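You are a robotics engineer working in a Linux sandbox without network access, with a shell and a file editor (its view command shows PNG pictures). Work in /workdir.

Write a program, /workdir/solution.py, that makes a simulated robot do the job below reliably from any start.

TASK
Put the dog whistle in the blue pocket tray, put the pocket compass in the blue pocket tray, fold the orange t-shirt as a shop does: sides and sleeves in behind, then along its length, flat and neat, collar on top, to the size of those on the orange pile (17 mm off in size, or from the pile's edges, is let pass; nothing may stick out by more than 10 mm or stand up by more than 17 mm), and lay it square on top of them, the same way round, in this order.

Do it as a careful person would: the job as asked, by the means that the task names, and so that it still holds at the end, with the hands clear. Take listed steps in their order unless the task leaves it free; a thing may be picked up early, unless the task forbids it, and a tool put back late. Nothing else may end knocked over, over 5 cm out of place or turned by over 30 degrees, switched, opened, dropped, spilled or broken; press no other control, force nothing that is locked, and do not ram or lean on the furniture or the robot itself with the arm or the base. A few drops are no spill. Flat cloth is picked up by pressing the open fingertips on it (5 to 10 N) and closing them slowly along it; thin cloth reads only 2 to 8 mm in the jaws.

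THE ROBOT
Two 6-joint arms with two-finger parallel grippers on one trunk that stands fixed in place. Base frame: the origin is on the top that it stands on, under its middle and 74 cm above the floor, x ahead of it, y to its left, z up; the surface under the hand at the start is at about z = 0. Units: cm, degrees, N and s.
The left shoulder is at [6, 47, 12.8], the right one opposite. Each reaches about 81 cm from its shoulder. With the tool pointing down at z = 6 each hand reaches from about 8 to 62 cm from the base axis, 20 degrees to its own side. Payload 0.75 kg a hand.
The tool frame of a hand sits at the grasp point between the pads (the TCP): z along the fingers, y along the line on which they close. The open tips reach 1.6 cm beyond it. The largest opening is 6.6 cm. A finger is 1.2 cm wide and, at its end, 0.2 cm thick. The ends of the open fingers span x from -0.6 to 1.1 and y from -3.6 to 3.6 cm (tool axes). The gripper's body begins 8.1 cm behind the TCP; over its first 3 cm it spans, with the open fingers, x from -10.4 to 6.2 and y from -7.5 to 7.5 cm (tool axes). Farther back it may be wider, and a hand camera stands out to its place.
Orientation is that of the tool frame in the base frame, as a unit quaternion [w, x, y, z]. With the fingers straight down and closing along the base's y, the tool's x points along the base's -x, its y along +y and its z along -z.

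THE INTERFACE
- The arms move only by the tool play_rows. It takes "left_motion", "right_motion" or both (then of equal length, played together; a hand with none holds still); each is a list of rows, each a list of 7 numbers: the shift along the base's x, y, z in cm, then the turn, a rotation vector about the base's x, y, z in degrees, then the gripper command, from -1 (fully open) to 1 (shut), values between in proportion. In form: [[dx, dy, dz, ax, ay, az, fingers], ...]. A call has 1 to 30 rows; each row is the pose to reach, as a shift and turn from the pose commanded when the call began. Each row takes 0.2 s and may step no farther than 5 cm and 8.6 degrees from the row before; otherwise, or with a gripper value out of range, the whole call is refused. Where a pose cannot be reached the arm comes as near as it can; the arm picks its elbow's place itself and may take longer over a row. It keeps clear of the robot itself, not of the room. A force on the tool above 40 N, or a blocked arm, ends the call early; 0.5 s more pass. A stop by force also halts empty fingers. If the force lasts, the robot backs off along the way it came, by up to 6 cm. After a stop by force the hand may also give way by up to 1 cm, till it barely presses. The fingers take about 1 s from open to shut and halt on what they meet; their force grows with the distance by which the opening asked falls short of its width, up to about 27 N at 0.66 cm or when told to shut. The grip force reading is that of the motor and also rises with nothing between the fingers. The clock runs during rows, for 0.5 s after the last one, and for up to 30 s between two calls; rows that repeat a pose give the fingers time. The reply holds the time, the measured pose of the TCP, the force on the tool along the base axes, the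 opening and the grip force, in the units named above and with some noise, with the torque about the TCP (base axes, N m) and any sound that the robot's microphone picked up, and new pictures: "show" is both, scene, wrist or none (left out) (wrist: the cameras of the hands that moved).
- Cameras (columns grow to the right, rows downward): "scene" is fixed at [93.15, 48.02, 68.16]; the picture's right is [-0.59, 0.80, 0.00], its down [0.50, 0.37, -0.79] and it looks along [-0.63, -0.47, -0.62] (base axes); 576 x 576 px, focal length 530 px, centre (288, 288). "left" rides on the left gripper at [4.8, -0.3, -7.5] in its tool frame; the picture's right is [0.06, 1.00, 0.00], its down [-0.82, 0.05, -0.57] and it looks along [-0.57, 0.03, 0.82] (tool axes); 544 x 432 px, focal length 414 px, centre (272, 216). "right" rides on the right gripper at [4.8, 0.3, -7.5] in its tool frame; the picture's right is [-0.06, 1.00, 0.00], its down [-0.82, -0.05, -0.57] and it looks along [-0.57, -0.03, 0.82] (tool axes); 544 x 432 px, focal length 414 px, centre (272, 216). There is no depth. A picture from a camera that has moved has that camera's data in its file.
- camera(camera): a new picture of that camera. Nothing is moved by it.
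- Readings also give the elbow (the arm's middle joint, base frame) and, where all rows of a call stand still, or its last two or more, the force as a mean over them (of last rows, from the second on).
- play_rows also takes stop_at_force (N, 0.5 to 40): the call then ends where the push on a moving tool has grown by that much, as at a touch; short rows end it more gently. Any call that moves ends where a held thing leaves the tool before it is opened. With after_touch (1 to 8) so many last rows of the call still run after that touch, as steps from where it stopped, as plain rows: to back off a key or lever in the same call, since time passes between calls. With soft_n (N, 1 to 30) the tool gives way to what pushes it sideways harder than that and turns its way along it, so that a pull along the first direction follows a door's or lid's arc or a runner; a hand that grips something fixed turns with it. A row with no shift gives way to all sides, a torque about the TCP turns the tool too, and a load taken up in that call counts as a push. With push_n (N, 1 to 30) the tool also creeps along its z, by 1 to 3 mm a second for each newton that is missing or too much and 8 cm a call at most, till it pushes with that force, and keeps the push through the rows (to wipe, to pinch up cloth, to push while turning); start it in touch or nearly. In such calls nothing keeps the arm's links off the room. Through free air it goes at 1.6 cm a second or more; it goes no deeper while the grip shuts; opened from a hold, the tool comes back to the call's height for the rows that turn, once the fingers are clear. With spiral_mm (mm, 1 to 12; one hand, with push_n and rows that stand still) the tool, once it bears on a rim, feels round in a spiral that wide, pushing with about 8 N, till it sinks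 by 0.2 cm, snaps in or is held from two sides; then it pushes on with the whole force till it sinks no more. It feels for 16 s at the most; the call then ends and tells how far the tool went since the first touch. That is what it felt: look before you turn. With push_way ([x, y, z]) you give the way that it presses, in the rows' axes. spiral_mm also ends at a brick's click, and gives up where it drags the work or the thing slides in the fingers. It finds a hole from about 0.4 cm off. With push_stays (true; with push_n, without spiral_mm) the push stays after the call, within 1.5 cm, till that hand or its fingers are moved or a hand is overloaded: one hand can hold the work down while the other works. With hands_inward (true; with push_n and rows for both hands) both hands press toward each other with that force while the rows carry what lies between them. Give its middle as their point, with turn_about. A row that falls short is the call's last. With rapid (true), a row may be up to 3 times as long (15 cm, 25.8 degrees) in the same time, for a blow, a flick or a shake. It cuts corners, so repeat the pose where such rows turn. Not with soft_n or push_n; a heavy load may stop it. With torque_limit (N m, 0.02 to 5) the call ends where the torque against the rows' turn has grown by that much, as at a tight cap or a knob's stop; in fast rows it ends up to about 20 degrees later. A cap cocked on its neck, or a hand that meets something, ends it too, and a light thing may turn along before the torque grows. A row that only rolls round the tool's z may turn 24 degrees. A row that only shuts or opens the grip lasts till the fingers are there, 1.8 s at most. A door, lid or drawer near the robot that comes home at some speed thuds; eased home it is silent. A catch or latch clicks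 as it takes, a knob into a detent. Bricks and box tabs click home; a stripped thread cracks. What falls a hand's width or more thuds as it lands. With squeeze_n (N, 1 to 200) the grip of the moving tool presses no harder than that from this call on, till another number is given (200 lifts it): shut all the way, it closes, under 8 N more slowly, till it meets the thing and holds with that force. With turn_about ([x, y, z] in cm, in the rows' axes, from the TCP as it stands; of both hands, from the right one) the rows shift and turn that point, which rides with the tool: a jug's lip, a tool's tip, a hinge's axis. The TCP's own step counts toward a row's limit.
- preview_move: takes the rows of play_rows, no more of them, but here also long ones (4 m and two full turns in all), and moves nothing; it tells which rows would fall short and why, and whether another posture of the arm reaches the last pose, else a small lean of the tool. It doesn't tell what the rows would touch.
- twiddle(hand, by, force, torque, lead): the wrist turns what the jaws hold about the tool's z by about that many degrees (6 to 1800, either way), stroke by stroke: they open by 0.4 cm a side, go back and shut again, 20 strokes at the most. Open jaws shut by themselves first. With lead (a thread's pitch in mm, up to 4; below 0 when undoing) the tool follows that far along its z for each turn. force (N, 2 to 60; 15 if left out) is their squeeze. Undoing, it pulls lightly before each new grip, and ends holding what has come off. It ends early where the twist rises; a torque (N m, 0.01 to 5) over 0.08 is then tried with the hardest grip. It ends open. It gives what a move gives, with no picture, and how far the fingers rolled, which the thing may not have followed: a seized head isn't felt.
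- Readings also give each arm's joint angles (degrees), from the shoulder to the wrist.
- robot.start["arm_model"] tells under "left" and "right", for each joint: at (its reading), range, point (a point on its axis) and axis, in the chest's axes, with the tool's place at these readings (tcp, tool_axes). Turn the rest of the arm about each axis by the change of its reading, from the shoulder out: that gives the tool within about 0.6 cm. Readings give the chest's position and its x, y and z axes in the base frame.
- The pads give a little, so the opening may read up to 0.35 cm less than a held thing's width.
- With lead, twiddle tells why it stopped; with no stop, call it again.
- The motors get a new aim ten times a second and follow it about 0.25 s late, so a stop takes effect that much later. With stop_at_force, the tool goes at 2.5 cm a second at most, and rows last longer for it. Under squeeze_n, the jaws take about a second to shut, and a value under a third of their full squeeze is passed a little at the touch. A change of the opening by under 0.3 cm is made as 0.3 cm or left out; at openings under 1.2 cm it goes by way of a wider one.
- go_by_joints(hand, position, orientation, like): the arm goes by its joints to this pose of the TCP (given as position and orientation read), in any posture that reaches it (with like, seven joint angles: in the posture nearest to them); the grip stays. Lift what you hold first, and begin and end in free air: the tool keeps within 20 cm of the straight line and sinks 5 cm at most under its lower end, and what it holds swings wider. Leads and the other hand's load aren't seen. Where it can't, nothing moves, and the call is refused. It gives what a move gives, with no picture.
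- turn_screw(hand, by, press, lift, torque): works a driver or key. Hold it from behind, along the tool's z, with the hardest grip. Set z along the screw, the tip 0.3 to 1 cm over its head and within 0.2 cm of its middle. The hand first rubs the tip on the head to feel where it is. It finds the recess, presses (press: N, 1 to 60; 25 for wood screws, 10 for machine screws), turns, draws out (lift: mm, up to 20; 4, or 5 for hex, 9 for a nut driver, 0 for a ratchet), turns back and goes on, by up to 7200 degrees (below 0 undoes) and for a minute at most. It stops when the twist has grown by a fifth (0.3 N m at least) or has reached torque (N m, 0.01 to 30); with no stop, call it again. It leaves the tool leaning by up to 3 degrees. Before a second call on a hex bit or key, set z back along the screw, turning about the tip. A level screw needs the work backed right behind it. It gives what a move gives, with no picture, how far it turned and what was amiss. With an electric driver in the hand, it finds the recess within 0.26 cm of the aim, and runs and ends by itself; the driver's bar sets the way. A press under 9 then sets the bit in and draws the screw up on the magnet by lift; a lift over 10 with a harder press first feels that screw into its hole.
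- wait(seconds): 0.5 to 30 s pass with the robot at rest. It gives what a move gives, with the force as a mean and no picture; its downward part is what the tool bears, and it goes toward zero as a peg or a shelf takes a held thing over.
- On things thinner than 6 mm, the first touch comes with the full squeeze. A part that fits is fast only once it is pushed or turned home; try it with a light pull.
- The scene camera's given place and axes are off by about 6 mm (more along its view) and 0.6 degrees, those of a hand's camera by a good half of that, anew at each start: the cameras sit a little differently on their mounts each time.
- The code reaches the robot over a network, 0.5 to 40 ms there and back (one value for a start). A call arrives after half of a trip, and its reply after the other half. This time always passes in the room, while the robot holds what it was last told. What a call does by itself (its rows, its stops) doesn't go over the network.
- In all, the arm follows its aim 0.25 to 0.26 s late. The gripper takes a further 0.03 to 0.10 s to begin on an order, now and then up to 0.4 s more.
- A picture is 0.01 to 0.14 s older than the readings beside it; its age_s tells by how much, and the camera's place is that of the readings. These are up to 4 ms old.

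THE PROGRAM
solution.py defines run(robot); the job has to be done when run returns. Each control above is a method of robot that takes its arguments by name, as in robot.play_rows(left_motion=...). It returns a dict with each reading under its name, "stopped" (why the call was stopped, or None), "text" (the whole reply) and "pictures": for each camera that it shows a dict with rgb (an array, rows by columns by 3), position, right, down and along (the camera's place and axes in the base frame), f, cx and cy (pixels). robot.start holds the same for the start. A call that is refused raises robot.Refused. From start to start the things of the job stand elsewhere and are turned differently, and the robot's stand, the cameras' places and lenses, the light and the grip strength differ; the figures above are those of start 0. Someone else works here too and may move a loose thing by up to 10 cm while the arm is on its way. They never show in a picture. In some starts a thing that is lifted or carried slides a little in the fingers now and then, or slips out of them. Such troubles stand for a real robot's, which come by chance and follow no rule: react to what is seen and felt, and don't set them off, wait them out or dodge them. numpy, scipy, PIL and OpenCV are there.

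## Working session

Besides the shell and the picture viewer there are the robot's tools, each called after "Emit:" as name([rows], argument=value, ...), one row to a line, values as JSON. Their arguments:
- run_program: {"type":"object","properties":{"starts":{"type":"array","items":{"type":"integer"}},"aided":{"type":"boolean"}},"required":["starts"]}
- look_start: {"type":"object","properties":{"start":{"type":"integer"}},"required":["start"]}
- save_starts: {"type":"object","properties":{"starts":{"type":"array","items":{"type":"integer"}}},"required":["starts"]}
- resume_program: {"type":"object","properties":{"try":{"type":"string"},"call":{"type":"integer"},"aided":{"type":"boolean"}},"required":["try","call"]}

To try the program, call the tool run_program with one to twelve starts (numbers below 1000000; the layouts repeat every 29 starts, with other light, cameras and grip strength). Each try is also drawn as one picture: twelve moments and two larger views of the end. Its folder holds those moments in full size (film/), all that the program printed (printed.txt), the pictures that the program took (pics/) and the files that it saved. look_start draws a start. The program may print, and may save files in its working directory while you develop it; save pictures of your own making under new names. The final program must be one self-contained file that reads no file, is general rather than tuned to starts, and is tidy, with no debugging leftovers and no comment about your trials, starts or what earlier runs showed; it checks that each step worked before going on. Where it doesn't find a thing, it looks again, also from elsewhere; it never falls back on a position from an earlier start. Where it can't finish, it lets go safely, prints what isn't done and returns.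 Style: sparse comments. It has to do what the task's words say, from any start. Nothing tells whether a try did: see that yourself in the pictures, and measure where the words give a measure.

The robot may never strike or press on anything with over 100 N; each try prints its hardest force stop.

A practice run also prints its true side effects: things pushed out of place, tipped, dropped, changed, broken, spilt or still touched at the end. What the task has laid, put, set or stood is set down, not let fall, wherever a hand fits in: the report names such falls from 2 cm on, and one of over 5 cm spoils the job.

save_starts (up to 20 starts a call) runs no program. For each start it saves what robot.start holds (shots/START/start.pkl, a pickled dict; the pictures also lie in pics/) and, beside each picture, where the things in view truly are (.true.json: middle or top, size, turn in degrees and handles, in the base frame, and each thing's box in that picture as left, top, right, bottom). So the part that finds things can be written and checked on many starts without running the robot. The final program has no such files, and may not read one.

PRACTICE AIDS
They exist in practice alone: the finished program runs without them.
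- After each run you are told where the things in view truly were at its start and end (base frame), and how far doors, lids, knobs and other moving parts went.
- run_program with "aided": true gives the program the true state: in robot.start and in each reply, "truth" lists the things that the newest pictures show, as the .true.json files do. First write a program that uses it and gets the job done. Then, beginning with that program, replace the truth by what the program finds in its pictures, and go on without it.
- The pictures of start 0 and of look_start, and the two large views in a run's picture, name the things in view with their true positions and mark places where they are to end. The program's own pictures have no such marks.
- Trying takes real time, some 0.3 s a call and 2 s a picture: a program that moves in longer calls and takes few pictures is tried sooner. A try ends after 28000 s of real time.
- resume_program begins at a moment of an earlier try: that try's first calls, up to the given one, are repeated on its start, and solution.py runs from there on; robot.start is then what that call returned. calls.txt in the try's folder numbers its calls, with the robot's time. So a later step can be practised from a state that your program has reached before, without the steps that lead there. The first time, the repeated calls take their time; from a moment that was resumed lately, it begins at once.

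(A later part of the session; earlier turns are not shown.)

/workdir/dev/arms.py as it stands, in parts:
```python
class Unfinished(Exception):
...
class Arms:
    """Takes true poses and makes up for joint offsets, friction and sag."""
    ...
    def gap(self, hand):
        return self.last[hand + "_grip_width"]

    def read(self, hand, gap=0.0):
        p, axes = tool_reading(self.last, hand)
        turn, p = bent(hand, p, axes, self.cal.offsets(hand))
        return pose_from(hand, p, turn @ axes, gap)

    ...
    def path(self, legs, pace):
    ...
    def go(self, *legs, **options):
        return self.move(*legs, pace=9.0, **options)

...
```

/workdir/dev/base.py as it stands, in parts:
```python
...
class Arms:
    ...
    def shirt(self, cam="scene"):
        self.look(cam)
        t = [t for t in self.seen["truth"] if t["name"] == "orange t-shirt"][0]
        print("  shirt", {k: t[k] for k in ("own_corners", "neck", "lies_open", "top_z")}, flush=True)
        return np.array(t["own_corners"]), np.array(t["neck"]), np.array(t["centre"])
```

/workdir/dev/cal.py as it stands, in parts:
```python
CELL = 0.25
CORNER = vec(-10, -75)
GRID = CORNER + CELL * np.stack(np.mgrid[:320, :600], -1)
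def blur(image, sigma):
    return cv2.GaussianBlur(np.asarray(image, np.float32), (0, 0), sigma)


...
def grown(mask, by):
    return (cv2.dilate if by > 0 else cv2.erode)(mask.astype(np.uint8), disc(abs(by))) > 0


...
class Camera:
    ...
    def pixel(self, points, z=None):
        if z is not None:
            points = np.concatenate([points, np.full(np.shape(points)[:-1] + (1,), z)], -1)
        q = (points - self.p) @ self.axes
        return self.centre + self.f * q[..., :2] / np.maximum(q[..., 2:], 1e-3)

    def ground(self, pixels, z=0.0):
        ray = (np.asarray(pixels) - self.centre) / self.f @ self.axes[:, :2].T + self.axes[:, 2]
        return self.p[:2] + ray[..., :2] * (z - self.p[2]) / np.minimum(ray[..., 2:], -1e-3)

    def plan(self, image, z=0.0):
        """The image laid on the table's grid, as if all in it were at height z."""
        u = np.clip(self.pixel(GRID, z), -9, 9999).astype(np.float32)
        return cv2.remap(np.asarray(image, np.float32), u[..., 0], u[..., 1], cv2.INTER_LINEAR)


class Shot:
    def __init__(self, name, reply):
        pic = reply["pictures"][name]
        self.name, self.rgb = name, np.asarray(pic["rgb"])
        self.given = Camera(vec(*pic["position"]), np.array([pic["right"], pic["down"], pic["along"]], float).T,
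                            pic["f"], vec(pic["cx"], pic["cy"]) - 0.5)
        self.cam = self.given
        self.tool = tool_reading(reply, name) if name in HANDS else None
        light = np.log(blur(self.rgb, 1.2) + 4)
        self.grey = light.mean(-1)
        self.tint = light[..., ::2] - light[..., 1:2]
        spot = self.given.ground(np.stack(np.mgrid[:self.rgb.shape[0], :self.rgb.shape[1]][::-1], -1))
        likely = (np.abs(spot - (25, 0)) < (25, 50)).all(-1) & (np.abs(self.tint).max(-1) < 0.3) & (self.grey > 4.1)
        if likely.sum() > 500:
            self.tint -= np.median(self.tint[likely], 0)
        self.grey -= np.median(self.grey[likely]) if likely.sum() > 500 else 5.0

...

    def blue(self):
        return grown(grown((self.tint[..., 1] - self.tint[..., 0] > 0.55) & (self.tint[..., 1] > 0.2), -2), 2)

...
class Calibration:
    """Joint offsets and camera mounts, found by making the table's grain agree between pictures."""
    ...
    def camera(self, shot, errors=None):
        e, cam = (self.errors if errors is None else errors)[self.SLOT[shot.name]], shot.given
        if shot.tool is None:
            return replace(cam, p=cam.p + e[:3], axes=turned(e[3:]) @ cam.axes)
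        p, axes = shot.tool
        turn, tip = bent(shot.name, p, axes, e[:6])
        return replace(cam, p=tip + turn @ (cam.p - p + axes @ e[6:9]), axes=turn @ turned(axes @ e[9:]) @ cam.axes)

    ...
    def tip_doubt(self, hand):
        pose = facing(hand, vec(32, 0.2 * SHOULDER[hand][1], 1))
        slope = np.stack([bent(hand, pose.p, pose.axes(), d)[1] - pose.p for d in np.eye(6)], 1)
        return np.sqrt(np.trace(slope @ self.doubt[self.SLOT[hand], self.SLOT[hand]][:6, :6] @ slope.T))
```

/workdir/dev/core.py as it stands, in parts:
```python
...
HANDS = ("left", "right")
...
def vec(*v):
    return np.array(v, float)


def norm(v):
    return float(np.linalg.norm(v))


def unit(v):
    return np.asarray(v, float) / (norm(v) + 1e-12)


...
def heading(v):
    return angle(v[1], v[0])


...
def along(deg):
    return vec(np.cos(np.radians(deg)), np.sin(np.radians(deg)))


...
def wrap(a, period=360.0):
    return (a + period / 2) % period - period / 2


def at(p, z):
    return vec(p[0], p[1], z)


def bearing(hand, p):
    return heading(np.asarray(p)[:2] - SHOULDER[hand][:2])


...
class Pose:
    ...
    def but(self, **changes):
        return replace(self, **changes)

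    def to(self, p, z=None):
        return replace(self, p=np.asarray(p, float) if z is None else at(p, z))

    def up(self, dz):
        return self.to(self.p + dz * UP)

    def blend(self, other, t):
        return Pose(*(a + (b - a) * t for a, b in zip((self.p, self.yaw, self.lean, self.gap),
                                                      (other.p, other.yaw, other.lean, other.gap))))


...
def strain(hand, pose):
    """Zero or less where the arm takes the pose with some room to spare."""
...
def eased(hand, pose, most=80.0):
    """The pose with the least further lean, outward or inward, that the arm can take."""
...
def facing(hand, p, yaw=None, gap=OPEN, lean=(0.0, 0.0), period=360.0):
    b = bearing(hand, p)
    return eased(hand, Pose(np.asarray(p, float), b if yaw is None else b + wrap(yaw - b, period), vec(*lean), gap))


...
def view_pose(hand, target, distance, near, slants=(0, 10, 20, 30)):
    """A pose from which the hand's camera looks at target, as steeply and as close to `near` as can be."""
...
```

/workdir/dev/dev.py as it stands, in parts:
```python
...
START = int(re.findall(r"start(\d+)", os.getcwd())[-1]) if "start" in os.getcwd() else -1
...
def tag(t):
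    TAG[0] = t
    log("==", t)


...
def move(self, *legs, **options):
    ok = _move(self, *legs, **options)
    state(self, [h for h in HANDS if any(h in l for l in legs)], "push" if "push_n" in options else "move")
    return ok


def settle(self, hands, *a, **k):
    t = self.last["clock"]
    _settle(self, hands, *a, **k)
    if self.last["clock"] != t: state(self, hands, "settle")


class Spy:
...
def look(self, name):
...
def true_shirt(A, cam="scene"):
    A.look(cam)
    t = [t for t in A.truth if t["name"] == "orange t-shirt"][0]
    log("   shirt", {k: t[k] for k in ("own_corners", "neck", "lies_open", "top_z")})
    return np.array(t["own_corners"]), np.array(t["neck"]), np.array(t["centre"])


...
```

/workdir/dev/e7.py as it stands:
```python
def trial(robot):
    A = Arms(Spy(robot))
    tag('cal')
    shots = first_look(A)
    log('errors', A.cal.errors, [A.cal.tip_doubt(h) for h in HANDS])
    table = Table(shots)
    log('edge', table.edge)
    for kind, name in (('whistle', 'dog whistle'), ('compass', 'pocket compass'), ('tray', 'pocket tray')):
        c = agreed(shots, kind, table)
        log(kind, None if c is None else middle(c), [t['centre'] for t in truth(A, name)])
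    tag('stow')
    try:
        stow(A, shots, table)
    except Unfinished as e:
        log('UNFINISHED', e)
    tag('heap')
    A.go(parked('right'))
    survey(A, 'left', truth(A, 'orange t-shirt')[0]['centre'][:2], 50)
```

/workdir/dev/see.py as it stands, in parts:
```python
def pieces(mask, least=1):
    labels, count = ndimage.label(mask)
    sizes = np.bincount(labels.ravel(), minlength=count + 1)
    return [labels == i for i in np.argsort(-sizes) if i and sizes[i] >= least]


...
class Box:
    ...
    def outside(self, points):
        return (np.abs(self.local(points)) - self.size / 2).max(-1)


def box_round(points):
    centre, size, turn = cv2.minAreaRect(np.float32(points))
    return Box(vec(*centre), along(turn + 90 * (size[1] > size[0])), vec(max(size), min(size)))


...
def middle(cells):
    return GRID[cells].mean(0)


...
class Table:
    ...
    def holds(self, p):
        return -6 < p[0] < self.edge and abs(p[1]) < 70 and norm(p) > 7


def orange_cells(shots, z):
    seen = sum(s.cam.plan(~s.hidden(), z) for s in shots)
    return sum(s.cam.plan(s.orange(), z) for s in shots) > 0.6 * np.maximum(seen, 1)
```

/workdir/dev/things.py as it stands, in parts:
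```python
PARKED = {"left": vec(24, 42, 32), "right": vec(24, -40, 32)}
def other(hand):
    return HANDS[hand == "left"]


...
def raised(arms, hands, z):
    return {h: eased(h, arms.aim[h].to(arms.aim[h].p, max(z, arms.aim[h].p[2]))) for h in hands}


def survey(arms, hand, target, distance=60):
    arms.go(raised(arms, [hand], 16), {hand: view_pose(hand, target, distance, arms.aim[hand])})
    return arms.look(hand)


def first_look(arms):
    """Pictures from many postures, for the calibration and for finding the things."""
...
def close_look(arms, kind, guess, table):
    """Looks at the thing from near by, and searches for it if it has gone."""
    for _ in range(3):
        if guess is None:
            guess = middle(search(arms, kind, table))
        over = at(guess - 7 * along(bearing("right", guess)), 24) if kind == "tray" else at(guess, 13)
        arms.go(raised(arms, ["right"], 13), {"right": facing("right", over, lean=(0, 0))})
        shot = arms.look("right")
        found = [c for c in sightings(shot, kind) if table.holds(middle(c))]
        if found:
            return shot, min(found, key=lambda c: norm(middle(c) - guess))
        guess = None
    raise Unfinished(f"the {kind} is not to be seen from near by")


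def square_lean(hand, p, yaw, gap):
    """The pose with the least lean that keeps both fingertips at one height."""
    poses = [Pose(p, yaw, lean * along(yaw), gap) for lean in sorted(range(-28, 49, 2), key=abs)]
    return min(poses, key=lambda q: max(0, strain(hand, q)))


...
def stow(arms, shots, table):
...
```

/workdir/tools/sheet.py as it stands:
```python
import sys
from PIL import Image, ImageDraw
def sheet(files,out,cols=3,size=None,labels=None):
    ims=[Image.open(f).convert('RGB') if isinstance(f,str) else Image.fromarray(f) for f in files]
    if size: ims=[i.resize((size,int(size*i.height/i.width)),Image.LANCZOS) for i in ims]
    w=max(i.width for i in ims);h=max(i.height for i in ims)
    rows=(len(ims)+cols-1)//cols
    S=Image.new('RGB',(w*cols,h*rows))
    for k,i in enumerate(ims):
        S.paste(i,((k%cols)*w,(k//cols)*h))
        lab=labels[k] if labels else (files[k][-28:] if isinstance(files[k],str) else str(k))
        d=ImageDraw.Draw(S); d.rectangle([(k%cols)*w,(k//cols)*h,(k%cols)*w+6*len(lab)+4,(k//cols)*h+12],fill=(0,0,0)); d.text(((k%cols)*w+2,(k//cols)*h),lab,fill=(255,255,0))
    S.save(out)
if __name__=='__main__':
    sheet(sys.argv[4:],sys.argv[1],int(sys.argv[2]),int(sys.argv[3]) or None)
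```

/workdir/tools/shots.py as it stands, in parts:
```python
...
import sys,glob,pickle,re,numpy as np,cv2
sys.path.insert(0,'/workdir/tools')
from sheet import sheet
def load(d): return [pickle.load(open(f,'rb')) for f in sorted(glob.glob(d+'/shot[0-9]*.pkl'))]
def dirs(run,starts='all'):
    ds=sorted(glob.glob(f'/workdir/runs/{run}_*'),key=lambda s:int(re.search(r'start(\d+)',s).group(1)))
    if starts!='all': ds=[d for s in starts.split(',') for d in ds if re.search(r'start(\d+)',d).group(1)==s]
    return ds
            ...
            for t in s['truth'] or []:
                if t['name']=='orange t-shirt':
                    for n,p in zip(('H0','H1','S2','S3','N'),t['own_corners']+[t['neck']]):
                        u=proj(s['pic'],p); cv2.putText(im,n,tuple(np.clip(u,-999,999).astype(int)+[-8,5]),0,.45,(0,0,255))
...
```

View /workdir/view/a.png

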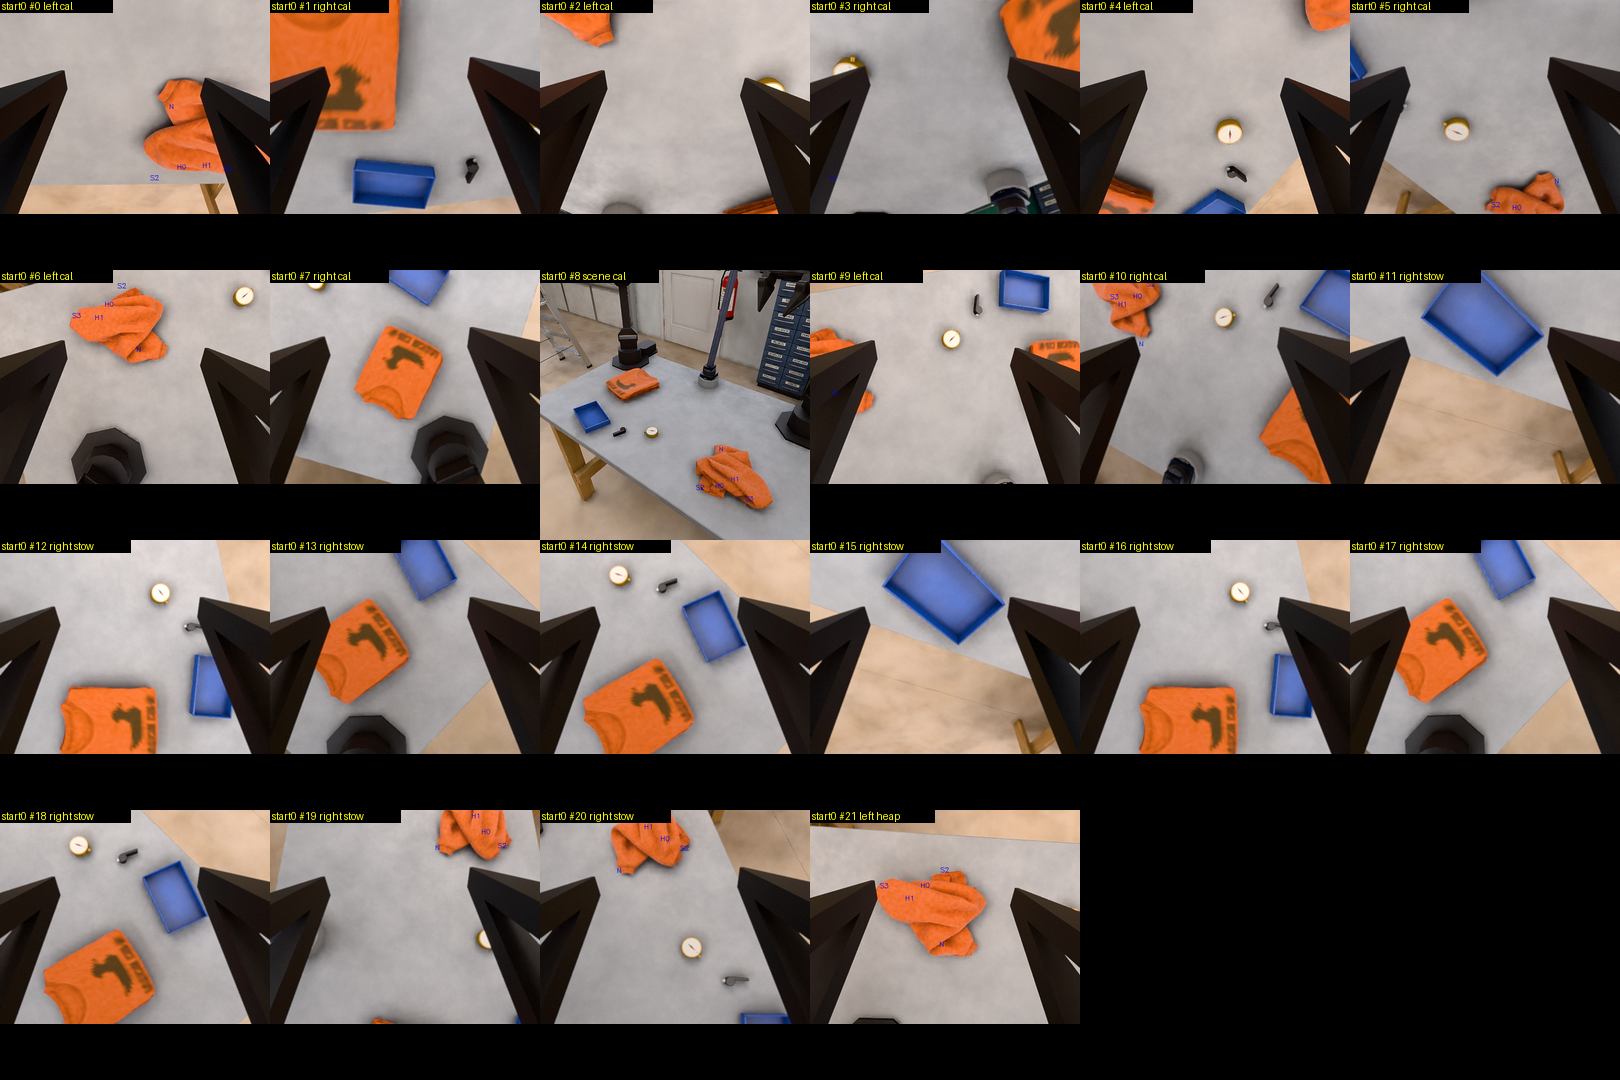

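```bash
cd /workdir && python3 - <<'EOF'
s=open('/workdir/dev/things.py').read()
s=s.replace('at(guess - 7 * along(bearing("right", guess)), 24) if kind == "tray" else at(guess, 13)','''at(guess - back * along(bearing("right", guess)), height)''')
s=s.replace('''    for _ in range(3):
        if guess is None:
            guess = middle(search''','''    back, height = (13, 30) if kind == "tray" else (3, 13)
    for _ in range(3):
        if guess is None:
            guess = middle(search''')
s=s.replace('facing("right", over, lean=(0, 0))','facing("right", over)')
open('/workdir/dev/things.py','w').write(s)
s=open('/workdir/dev/cal.py').read()
s=s.replace('''    def blue(self):''','''    def printed(self):
        red, blue = np.moveaxis(self.tint, -1, 0)
        return grown(grown((red < 0.4) & (blue < -0.25) & (self.grey < -0.65) & (self.grey > -1.9), -1), 1)

    def cloth(self):
        orange = self.orange()
        return ndimage.binary_fill_holes(ndimage.binary_propagation(orange, mask=orange | grown(self.printed(), 1) & grown(orange, 14)))

    def blue(self):''')
open('/workdir/dev/cal.py','w').write(s)
EOF
cat > dev/shirt.py <<'EOF'

# Half the flat shirt as (across, down from the collar's tips), from the neck round to the middle of the hem.
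HALF = np.array([(0, 1.3), (3, 1.0), (5.4, 0), (14, 4.9), (25.2, 12.5), (19.5, 20.4), (16, 19.1), (15.75, 43), (0, 43)])
CUFF, HEM = HALF[4], HALF[7]


def resampled(polygon, step=0.5):
    """Evenly spaced points on a closed line, with their outward normals and the corner each lies past."""
    ring = np.vstack([polygon, polygon[:1]])
    run = np.r_[0, np.cumsum(np.linalg.norm(np.diff(ring, axis=0), axis=1))]
    at_run = np.arange(0, run[-1], step)
    points = np.stack([np.interp(at_run, run, ring[:, k]) for k in range(2)], 1)
    way = np.roll(points, -2, 0) - np.roll(points, 2, 0)
    way *= np.sign(cv2.contourArea(np.float32(points), True)) / (np.linalg.norm(way, axis=1, keepdims=True) + 1e-9)
    return points, way[:, ::-1] * (1, -1), np.searchsorted(run, at_run, "right") - 1


PATTERN, PATTERN_NORMALS, _ = resampled(np.vstack([HALF, HALF[-2:0:-1] * (-1, 1)]))


class Sheet:
    """The loose shirt as it lies: its cells, and the points and normals of its outline where that is in view."""

    def __init__(self, shots, pile, z=0.4):
        points, normals, ink = [np.zeros((0, 2))], [np.zeros((0, 2))], [0]
        votes = seen = 0
        for shot in shots:
            cloth, hidden = shot.cloth(), shot.hidden()
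            votes, seen = votes + shot.cam.plan(cloth & ~hidden, z), seen + shot.cam.plan(~hidden, z)
            printed = shot.cam.plan(shot.printed() & grown(cloth, -4) & ~hidden, z) > 0.5
            ink.append((printed & (pile.outside(GRID) > 5)).sum() * CELL ** 2)
            for ring in cv2.findContours(cloth.astype(np.uint8), cv2.RETR_EXTERNAL, cv2.CHAIN_APPROX_NONE)[0]:
                if len(ring) > 40:
                    ring = ring[:, 0]
                    p, n, source = resampled(shot.cam.ground(ndimage.gaussian_filter1d(ring.astype(float), 1.5, 0, mode="wrap"), z))
                    keep = ~grown(hidden, 3)[ring[source, 1], ring[source, 0]] & (pile.outside(p) > 3.5) & (np.abs(p - (30, 0)) < 70).all(1)
                    points.append(p[keep])
                    normals.append(n[keep])
        self.points, self.normals, self.ink = np.vstack(points), np.vstack(normals), max(ink)
        found = pieces((votes > 0.55 * np.maximum(seen, 1)) & (pile.outside(GRID) > 3.5), 300)
        self.cells = sum(found, np.zeros(GRID.shape[:2], bool))
        self.cut = (grown(self.cells, 3) & (seen < 0.5)).sum() * CELL / 3
        self.area = self.cells.sum() * CELL ** 2

    def tip(self, near, outward, within=4.0):
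        """The outermost point near a spot, and the way from it into the cloth."""
        cloth = GRID[self.cells]
        distance = np.linalg.norm(cloth - near, axis=1)
        close = cloth[distance < max(within, distance.min() + 1)]
        tip = close[close @ outward > (close @ outward).max() - 0.3].mean(0)
        return tip, unit(cloth[np.linalg.norm(cloth - tip, axis=1) < 4].mean(0) - tip)

    def sharpest_end(self):
        ring = max(cv2.findContours(self.cells.T.astype(np.uint8), cv2.RETR_EXTERNAL, cv2.CHAIN_APPROX_NONE)[0], key=len)
        points, normals, _ = resampled(CORNER + CELL * ndimage.gaussian_filter1d(ring[:, 0].astype(float), 2, 0, mode="wrap"))
        chord = np.roll(points, 10, 0) - np.roll(points, -10, 0)
        bulge = points - (np.roll(points, 10, 0) + np.roll(points, -10, 0)) / 2
        convex = (bulge * normals).sum(1) > 0
        k = int(np.argmin(np.where(convex, np.linalg.norm(chord, axis=1), 99)))
        return points[k], -unit(bulge[k])


@dataclass(frozen=True)
class Lie:
    """Where the flat pattern lies: the middle between the collar's tips, and the heading down the shirt."""
    top: np.ndarray
    turn: float

    def axes(self):
        return np.array([along(self.turn - 90), along(self.turn)])

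    def place(self, uv):
        return self.top + np.asarray(uv) @ self.axes()

    def local(self, points):
        return (points - self.top) @ self.axes().T

    def paired(self, sheet, within, pattern=(PATTERN, PATTERN_NORMALS)):
        tree = cKDTree(np.c_[self.local(sheet.points), 1.5 * within * sheet.normals @ self.axes().T])
        distance, index = tree.query(np.c_[pattern[0], 1.5 * within * pattern[1]])
        return distance < within + 0.2, index

    def refined(self, sheet, pattern=(PATTERN, PATTERN_NORMALS)):
        lie = self
        for within in (2.5, 2.0, 1.5, 1.0, 1.0, 0.7):
            hit, index = lie.paired(sheet, within, pattern)
            arm, normal = pattern[0][hit] @ lie.axes(), pattern[1][hit] @ lie.axes()
            slope = np.c_[normal, np.radians(arm[:, 0] * normal[:, 1] - arm[:, 1] * normal[:, 0])]
            off = ((sheet.points[index[hit]] - lie.top - arm) * normal).sum(1)
            step = np.linalg.solve(slope.T @ slope + 0.5 * np.eye(3), slope.T @ off)
            lie = Lie(lie.top + step[:2], lie.turn + step[2])
        return lie


def best_lie(sheet):
    """The place of the flat pattern that explains most of the outline."""
    guesses = []
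    for turn in range(0, 360, 5):
        axes = Lie(vec(0, 0), turn).axes()
        i, j = np.nonzero(sheet.normals[::2] @ (PATTERN_NORMALS[::2] @ axes).T > 0.96)
        votes = blur(np.histogram2d(*(sheet.points[::2][i] - PATTERN[::2][j] @ axes).T, 160, [(-50, 110), (-60, 100)])[0], 0.8)
        guesses.append((votes.max(), turn, np.unravel_index(votes.argmax(), votes.shape) + vec(-49.5, -59.5)))
    lies = [Lie(top, turn).refined(sheet) for _, turn, top in sorted(guesses, key=lambda g: -g[0])[:14]]
    return max(lies, key=lambda lie: lie.paired(sheet, 0.9)[0].sum())


def matched(lie, sheet, near, radius, within=1.0):
    """The share of the pattern's outline round a point of it that is found in the pictures."""
    return lie.paired(sheet, within)[0][np.linalg.norm(PATTERN - near, axis=1) < radius].mean()


def find_pile(shots, table):
    """The pile's outline, its axis pointing from the collars to the fold, and its height."""
    views = [s for s in shots if s.cam.p[2] > 35 and s.name != "scene"]
    boxes = [(box_round(GRID[p]), p) for p in pieces(orange_cells(views, 3.0), 3000)]
    boxes = [(p.sum() * CELL ** 2 / b.size.prod(), b) for b, p in boxes if table.holds(b.centre)]
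    if not boxes or max(b[0] for b in boxes) < 0.8:
        raise Unfinished("the pile of folded shirts is not to be seen")
    return max(boxes, key=lambda b: b[0])[1]

EOF
cat > dev/cloth.py <<'EOF'

TIPS = 1.6
PINCH_GAP = 3.6


def pinch_pose(hand, tip, inward, inset=1.0, gap=PINCH_GAP, then=0.0):
    """Fingers closing along `inward` at the cloth's edge; the hand can also turn on by `then` degrees."""
    spot, best = tip + inset * inward, (np.inf, None)
    for skew in range(-60, 61, 10):
        for flip in (90, 270):
            b = bearing(hand, spot)
            yaw = b + wrap(heading(inward) + flip + skew - b)
            pose = square_lean(hand, at(spot, TIPS), yaw, gap)
            cost = (max(0, strain(hand, pose)) + (skew / 25) ** 2 + 0.03 * norm(pose.lean)
                    + 0.01 * abs(yaw - b) + 0.2 * max(0, abs(yaw + then - b) - 140))
            best = min(best, (cost, pose.to(spot, TIPS * np.cos(np.radians(norm(pose.lean))) + 0.01 * norm(pose.lean))), key=lambda c: c[0])
    return best[1]


def pinch(arms, poses, floor=0.0):
    """Presses the open fingertips on the cloth and closes them; true if every hand then holds some."""
    poses = {h: q.up(floor) for h, q in poses.items()}
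    arms.go(raised(arms, poses, 12), {h: q.up(9) for h, q in poses.items()}, {**{h: q.up(2.2) for h, q in poses.items()}, "pace": 3.5})
    arms.settle(poses, 0.35, (1, 1, 0))
    arms.move({h: q.up(0.1) for h, q in poses.items()}, {**poses, "rows": 3}, {h: q.but(gap=0) for h, q in poses.items()}, push_n=6)
    return holding(arms, poses)


def holding(arms, hands):
    return all(arms.gap(h) > 0.05 for h in hands)


def let_go(arms, ways):
    """Opens each hand while it strokes on along its way, and lifts it."""
    def leg(on, up, gap):
        return {h: eased(h, arms.aim[h].but(p=arms.aim[h].p + at(on * way, up), gap=gap)) for h, way in ways.items()}
    return [leg(1.0, 0, 2.2), {**leg(3.0, 0.6, 2.6), "rows": 2}, leg(3.0, 9, 3.0)]


def sweep(ends, way, depth, travel):
    """Legs that take cloth hanging `depth` deep down to the end poses, so that it trails flat behind."""
    lead = {h: (q.p[:2] - np.mean([e.p[:2] for e in ends.values()], 0)) @ way for h, q in ends.items()}
    legs = []
    for on, height in ((0, 1), (0.17, 0.93), (0.36, 0.81), (0.6, 0.61), (0.8, 0.4), (0.93, 0.19), (1, 0)):
        legs.append({h: eased(h, q.to(q.p[:2] - way * ((1 - on) * travel + height * lead[h]),
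                                      q.p[2] + height * (depth + lead[h] - q.p[2]))) for h, q in ends.items()})
    return legs


def lay(arms, ends, way, depth, travel):
    """Hangs up what the hands hold and lays it down trailing; false if a hand lost it."""
    while travel > 0.7 * depth and max(strain(h, q) for leg in sweep(ends, way, depth, travel) for h, q in leg.items()) > 0:
        travel -= 1
    legs = sweep(ends, way, depth, travel)
    lift = {h: eased(h, arms.aim[h].blend(q, 0.25).to(arms.aim[h].blend(q, 0.25).p, 0.55 * q.p[2])) for h, q in legs[0].items()}
    arms.move(lift, legs[0], pace=4.6)
    held = holding(arms, ends)
    log('travel', travel)
    arms.move(*legs[1:], pace=4.4)
    return held


def look_over(arms, pile, centre, hands=("left",)):
    shots = []
    for h in hands:
        arms.go(raised(arms, HANDS, 12), {other(h): facing(other(h), PARKED[other(h)]), h: view_pose(h, centre, 64, arms.aim[h])})
        shots.append(arms.look(h))
    return Sheet(shots, pile)


def shake_out(arms, pile, sheet, end):
    """Trails the shirt from one end, takes the far tip as well and lays it down stretched between the two."""
    if not pinch(arms, {"left": pinch_pose("left", *end, inset=1.2, gap=4.2)}):
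        return False
    lay(arms, {"left": facing("left", vec(34, 52, 4), arms.aim["left"].yaw, 0)}, vec(0, 1), 56, 56)
    tag('bundle')
    bundle = Sheet([survey(arms, "right", vec(34, 14), 56)], pile)
    true_shirt(arms)
    held = arms.aim["left"].p[:2]
    cloth = GRID[bundle.cells]
    far = cloth[np.argmax(np.linalg.norm(cloth - held, axis=1))]
    tip, inward = bundle.tip(far, unit(far - held))
    span = min(48, norm(tip - held) - 1.5)
    log('tip', tip, inward, span)
    if not pinch(arms, {"right": pinch_pose("right", tip, inward, inset=1.2, gap=4.2)}):
        log('MISSED')
    ends = {h: facing(h, vec(21, y, 2.6), arms.aim[h].yaw, 0) for h, y in zip(HANDS, (span - 7, -7))}
    lay(arms, ends, vec(-1, 0), 33, 38)
    arms.move(*let_go(arms, {"left": vec(0, 1), "right": vec(0, -1)}))
    return True


def side_grips(sheet, lie, side):
    """Tips and inward ways of the cuff's top corner and of the hem's corner on one side."""
    across, down = lie.axes() * [[side], [1]]
    cuff, into_cuff = sheet.tip(lie.place(CUFF * (side, 1)), unit(across - 0.17 * down), 3)
    hem, into_hem = sheet.tip(lie.place(HEM * (side, 1)), unit(across + down), 4)
    return (cuff, into_cuff), (hem, into_hem)


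def lay_by_side(arms, sheet, lie, side, tilt):
    grips = dict(zip(HANDS, side_grips(sheet, lie, side)))
    turn = wrap(-90 - lie.turn)
    poses = {h: pinch_pose(h, *grips[h], then=turn) for h in HANDS}
    pinch(arms, poses)
    inner = {h: tip + 2.8 * inward for h, (tip, inward) in grips.items()}
    span = min(30.5, norm(inner["left"] - inner["right"]))
    line = along(108 - tilt)
    log('span', span, 'turn', turn)
    spots = {"right": vec(15.5, -4), "left": vec(15.5, -4) + span * line}
    into = {"left": heading(vec(1, -0.17)) - tilt, "right": 45 - tilt}
    ends = {}
    for h in HANDS:
        yaw = poses[h].yaw + turn
        ends[h] = facing(h, at(spots[h], 2.6), yaw + wrap(into[h] + 90 - yaw, 180), 0)
    lay(arms, ends, vec(-1, 0), 47, 52)
    arms.move(*let_go(arms, {h: -along(into[h]) for h in HANDS}))

EOF
cat > dev/e8.py <<'EOF'

def report(sheet):
    lie = best_lie(sheet)
    m = {s: [round(matched(lie, sheet, p * (s, 1), 8), 2) for p in (CUFF, HEM)] for s in (1, -1)}
    log('sheet area', sheet.area, 'cut', round(sheet.cut), 'ink', sheet.ink, 'lie', lie.top, round(lie.turn), 'match', lie.paired(sheet, 0.9)[0].mean().round(2), m)
    return lie, m


def trial(robot):
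    A = Arms(Spy(robot))
    tag('cal')
    shots = first_look(A)
    log('errors', A.cal.errors, np.round([A.cal.tip_doubt(h) for h in HANDS], 2))
    table = Table(shots)
    pile = find_pile(shots, table)
    log('edge', table.edge, 'pile', pile)
    tag('stow')
    try:
        stow(A, shots, table)
    except Unfinished as e:
        log('UNFINISHED', e)
    tag('heap')
    sheet = look_over(A, pile, middle(Sheet([s for s in shots if s.cam.p[2] > 35], pile).cells))
    oc, neck, c = true_shirt(A)
    end = sheet.sharpest_end()
    log('end', end, oc[2])
    if norm(end[0] - oc[2, :2]) > 4:
        log('WRONG END')
        end = sheet.tip(oc[2, :2], unit(oc[2, :2] - c[:2]), 3)
    shake_out(A, pile, sheet, end)
    for k in range(2):
        tag('laid')
        sheet = look_over(A, pile, vec(33, 16))
        true_shirt(A)
        lie, m = report(sheet)
        side = max(m, key=lambda s: lie.place(CUFF * (s, 1))[0])
        lay_by_side(A, sheet, lie, side, (0, 9, 18)[START % 3])
    tag('laid')
    report(look_over(A, pile, vec(31, 16)))
    true_shirt(A)
EOF
cat > tools/lib.py <<'EOF'
"""exec this to get all pieces plus helpers for saved shots"""
import sys,glob,pickle,re,os,time
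sys.path.insert(0,'/workdir/tools')
for _n in 'core cal arms see things shirt cloth fold'.split():
    if os.path.exists(f'/workdir/dev/{_n}.py'): exec(open(f'/workdir/dev/{_n}.py').read())
from shots import load,dirs
from sheet import sheet as contact
np.set_printoptions(precision=1,suppress=True,linewidth=170)
log=print
def shot_of(s,errors=None):
    t=Shot(s['cam'],{**s['state'],'pictures':{s['cam']:s['pic']}});C=Calibration();C.errors=s['errors'] if errors is None else errors
    t.cam=C.camera(t);t.tag=s['tag'];t.truth=s['truth'];return t
def true_pile(s):
    T=[t for t in s['truth'] if t['name'].startswith('folded')]
    return Box(vec(*T[0]['centre'][:2]),along(T[0]['yaw']-90),vec(22.9,18.9)) if T else Box(vec(0,-90),vec(1,0),vec(1,1))
class Plan:
    def __init__(s,shot,x=(0,64),y=(-16,48),px=6,z=.4):
        s.x,s.y,s.px=x,y,px
        G=np.stack(np.meshgrid(np.arange(x[1],x[0],-1/px),np.arange(y[1],y[0],-1/px),indexing='ij'),-1)
        u=np.clip(shot.cam.pixel(G,z),-9,9999).astype(np.float32);s.im=cv2.remap(shot.rgb,u[...,0],u[...,1],cv2.INTER_CUBIC)
    def uv(s,p): return int(round((s.y[1]-p[1])*s.px)),int(round((s.x[1]-p[0])*s.px))
    def dots(s,P,c=(0,0,255),r=0):
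        for p in P: cv2.circle(s.im,s.uv(p),r,c,-1)
    def line(s,P,c=(0,0,255)): cv2.polylines(s.im,[np.array([s.uv(p) for p in P])],True,c)
    def text(s,t,p,c=(0,0,255)): cv2.putText(s.im,t,tuple(np.add(s.uv(p),(-7,4))),0,.4,c)
    def marks(s,truth):
        for t in truth or []:
            if t['name']=='orange t-shirt' and 'own_corners' in t:
                for n,p in zip(('H0','H1','S2','S3','N'),t['own_corners']+[t['neck']]): s.text(n,p)
EOF
cat > /tmp/t7.py <<'EOF'
exec(open('/workdir/tools/lib.py').read())
S=load(dirs('008')[0]);E=S[-1]['errors'];sh=[shot_of(s,E) for s in S]
table=Table(sh[:11]);pile=find_pile(sh[:11],table);print(pile)
h=Sheet([sh[-1]],pile);print(h.area,h.cut,h.ink,h.sharpest_end())
ims=[];P=Plan(sh[-1]);P.dots(h.points);P.dots([h.sharpest_end()[0]],(0,255,0),3);ims.append(P.im)
for K,i in(('1',6),('28',6),('28',11),('18',11),('4',11)):
    s=load(dirs('006',K)[0])[i];t=shot_of(s,np.zeros(30));t0=time.time();h=Sheet([t],Box(vec(0,-90),vec(1,0),vec(1,1)));lie=best_lie(h)
    print(K,time.time()-t0,h.area,h.cut,h.ink,lie,lie.paired(h,.9)[0].mean())
    P=Plan(t);P.dots(h.points);P.dots(lie.place(PATTERN),(0,255,0));ims.append(P.im)
contact(ims,'/workdir/view/a.png',3)
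EOF
OMP_NUM_THREADS=1 python3 /tmp/t7.py
```

```text
Traceback (most recent call last):
  File "/tmp/t7.py", line 3, in <module>
    table=Table(sh[:11]);pile=find_pile(sh[:11],table);print(pile)
                              ~~~~~~~~~^^^^^^^^^^^^^^^
  File "<string>", line 118, in find_pile
Unfinished: the pile of folded shirts is not to be seen
```

View /workdir/view/a.png

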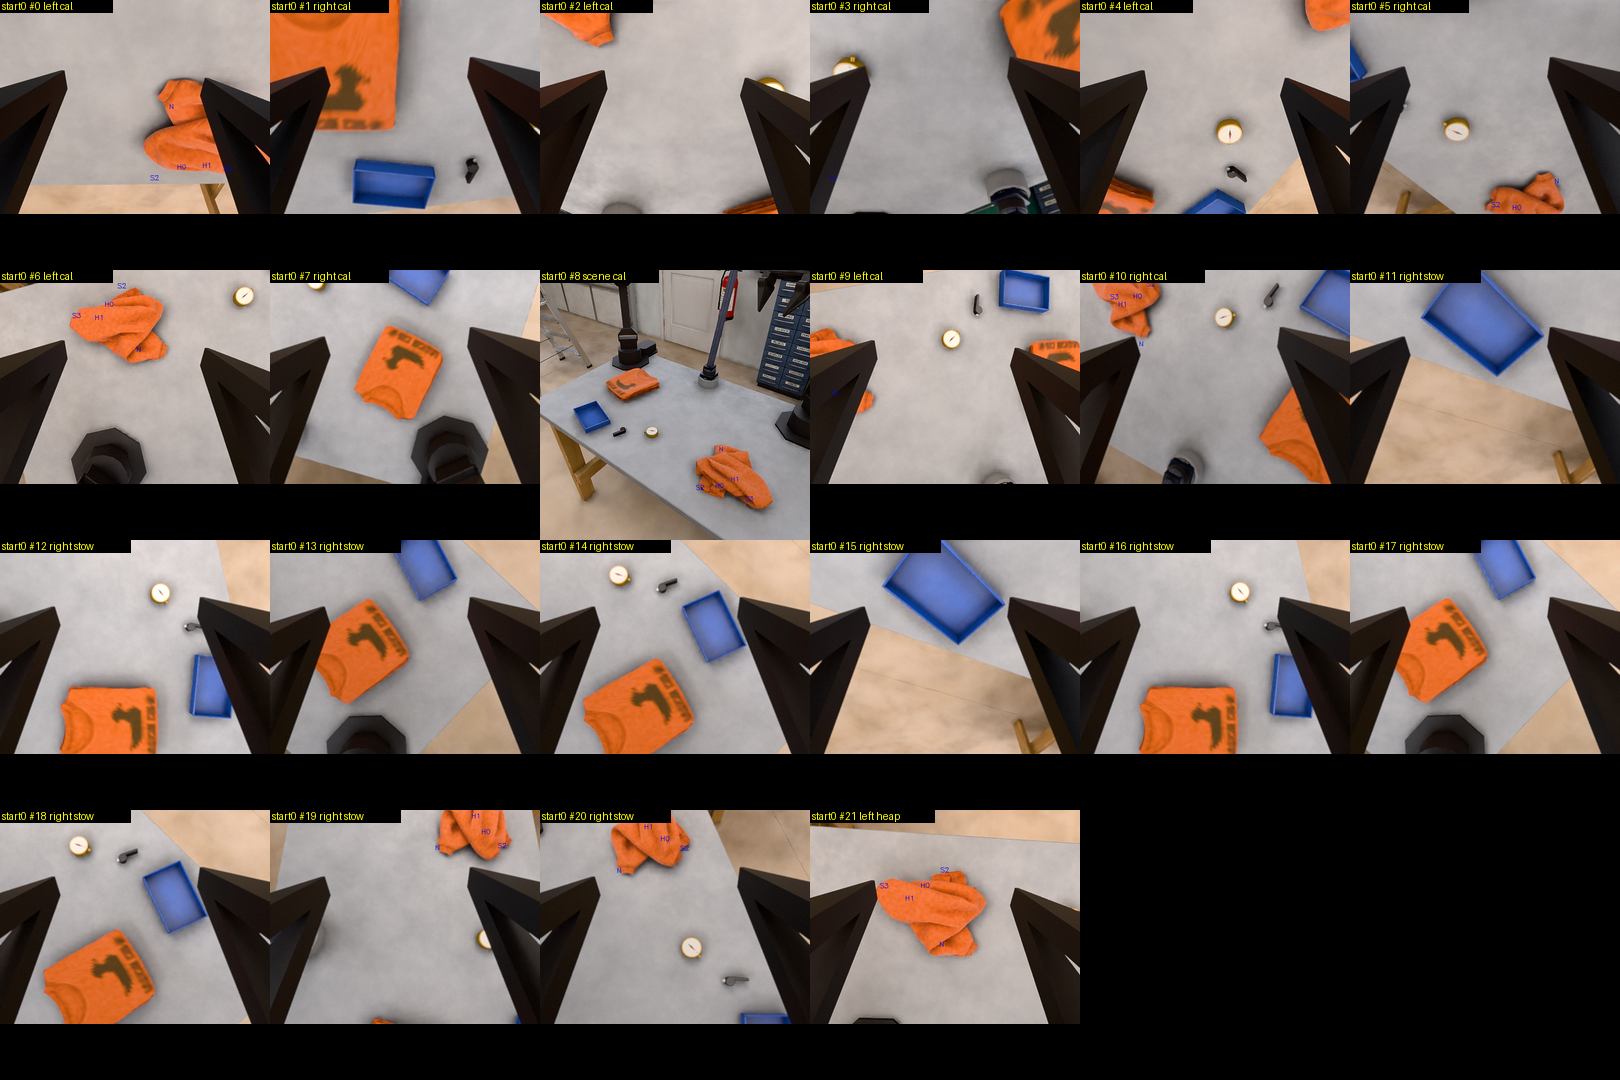

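```bash
cd /workdir && ls dev tools runs | head -100 && wc -l dev/*.py tools/*
```

```text
dev:
aid.py
arms.py
base.py
cal.py
cloth.py
core.py
dev.py
e1.py
e2.py
e3.py
e4.py
e7.py
e8.py
kin.py
see.py
shirt.py
things.py

runs:
003_start0
004_start0
004_start18
005_start1
005_start18
005_start2
005_start21
005_start24
005_start27
005_start28
005_start3
005_start7
005_start8
006_start1
006_start10
006_start16
006_start18
006_start24
006_start28
006_start3
006_start4
006_start5
007_start0
007_start12
007_start13
007_start14
007_start17
007_start2
007_start21
007_start23
007_start24
007_start27
007_start6
007_start9
008_start0

tools:
ba.py
build.sh
camerr.py
fit.py
heap.py
last.py
lib.py
mock.py
rect.py
reg.py
sheet.py
shots.py
tex.py
   65 dev/aid.py
  113 dev/arms.py
  152 dev/base.py
  161 dev/cal.py
  118 dev/cloth.py
  190 dev/core.py
   88 dev/dev.py
   36 dev/e1.py
   62 dev/e2.py
   58 dev/e3.py
   79 dev/e4.py
   19 dev/e7.py
   40 dev/e8.py
    8 dev/kin.py
   85 dev/see.py
  120 dev/shirt.py
  164 dev/things.py
   72 tools/ba.py
    2 tools/build.sh
   20 tools/camerr.py
   67 tools/fit.py
   21 tools/heap.py
   11 tools/last.py
   29 tools/lib.py
   38 tools/mock.py
   20 tools/rect.py
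   56 tools/reg.py
   15 tools/sheet.py
   26 tools/shots.py
   14 tools/tex.py
 1949 total
```

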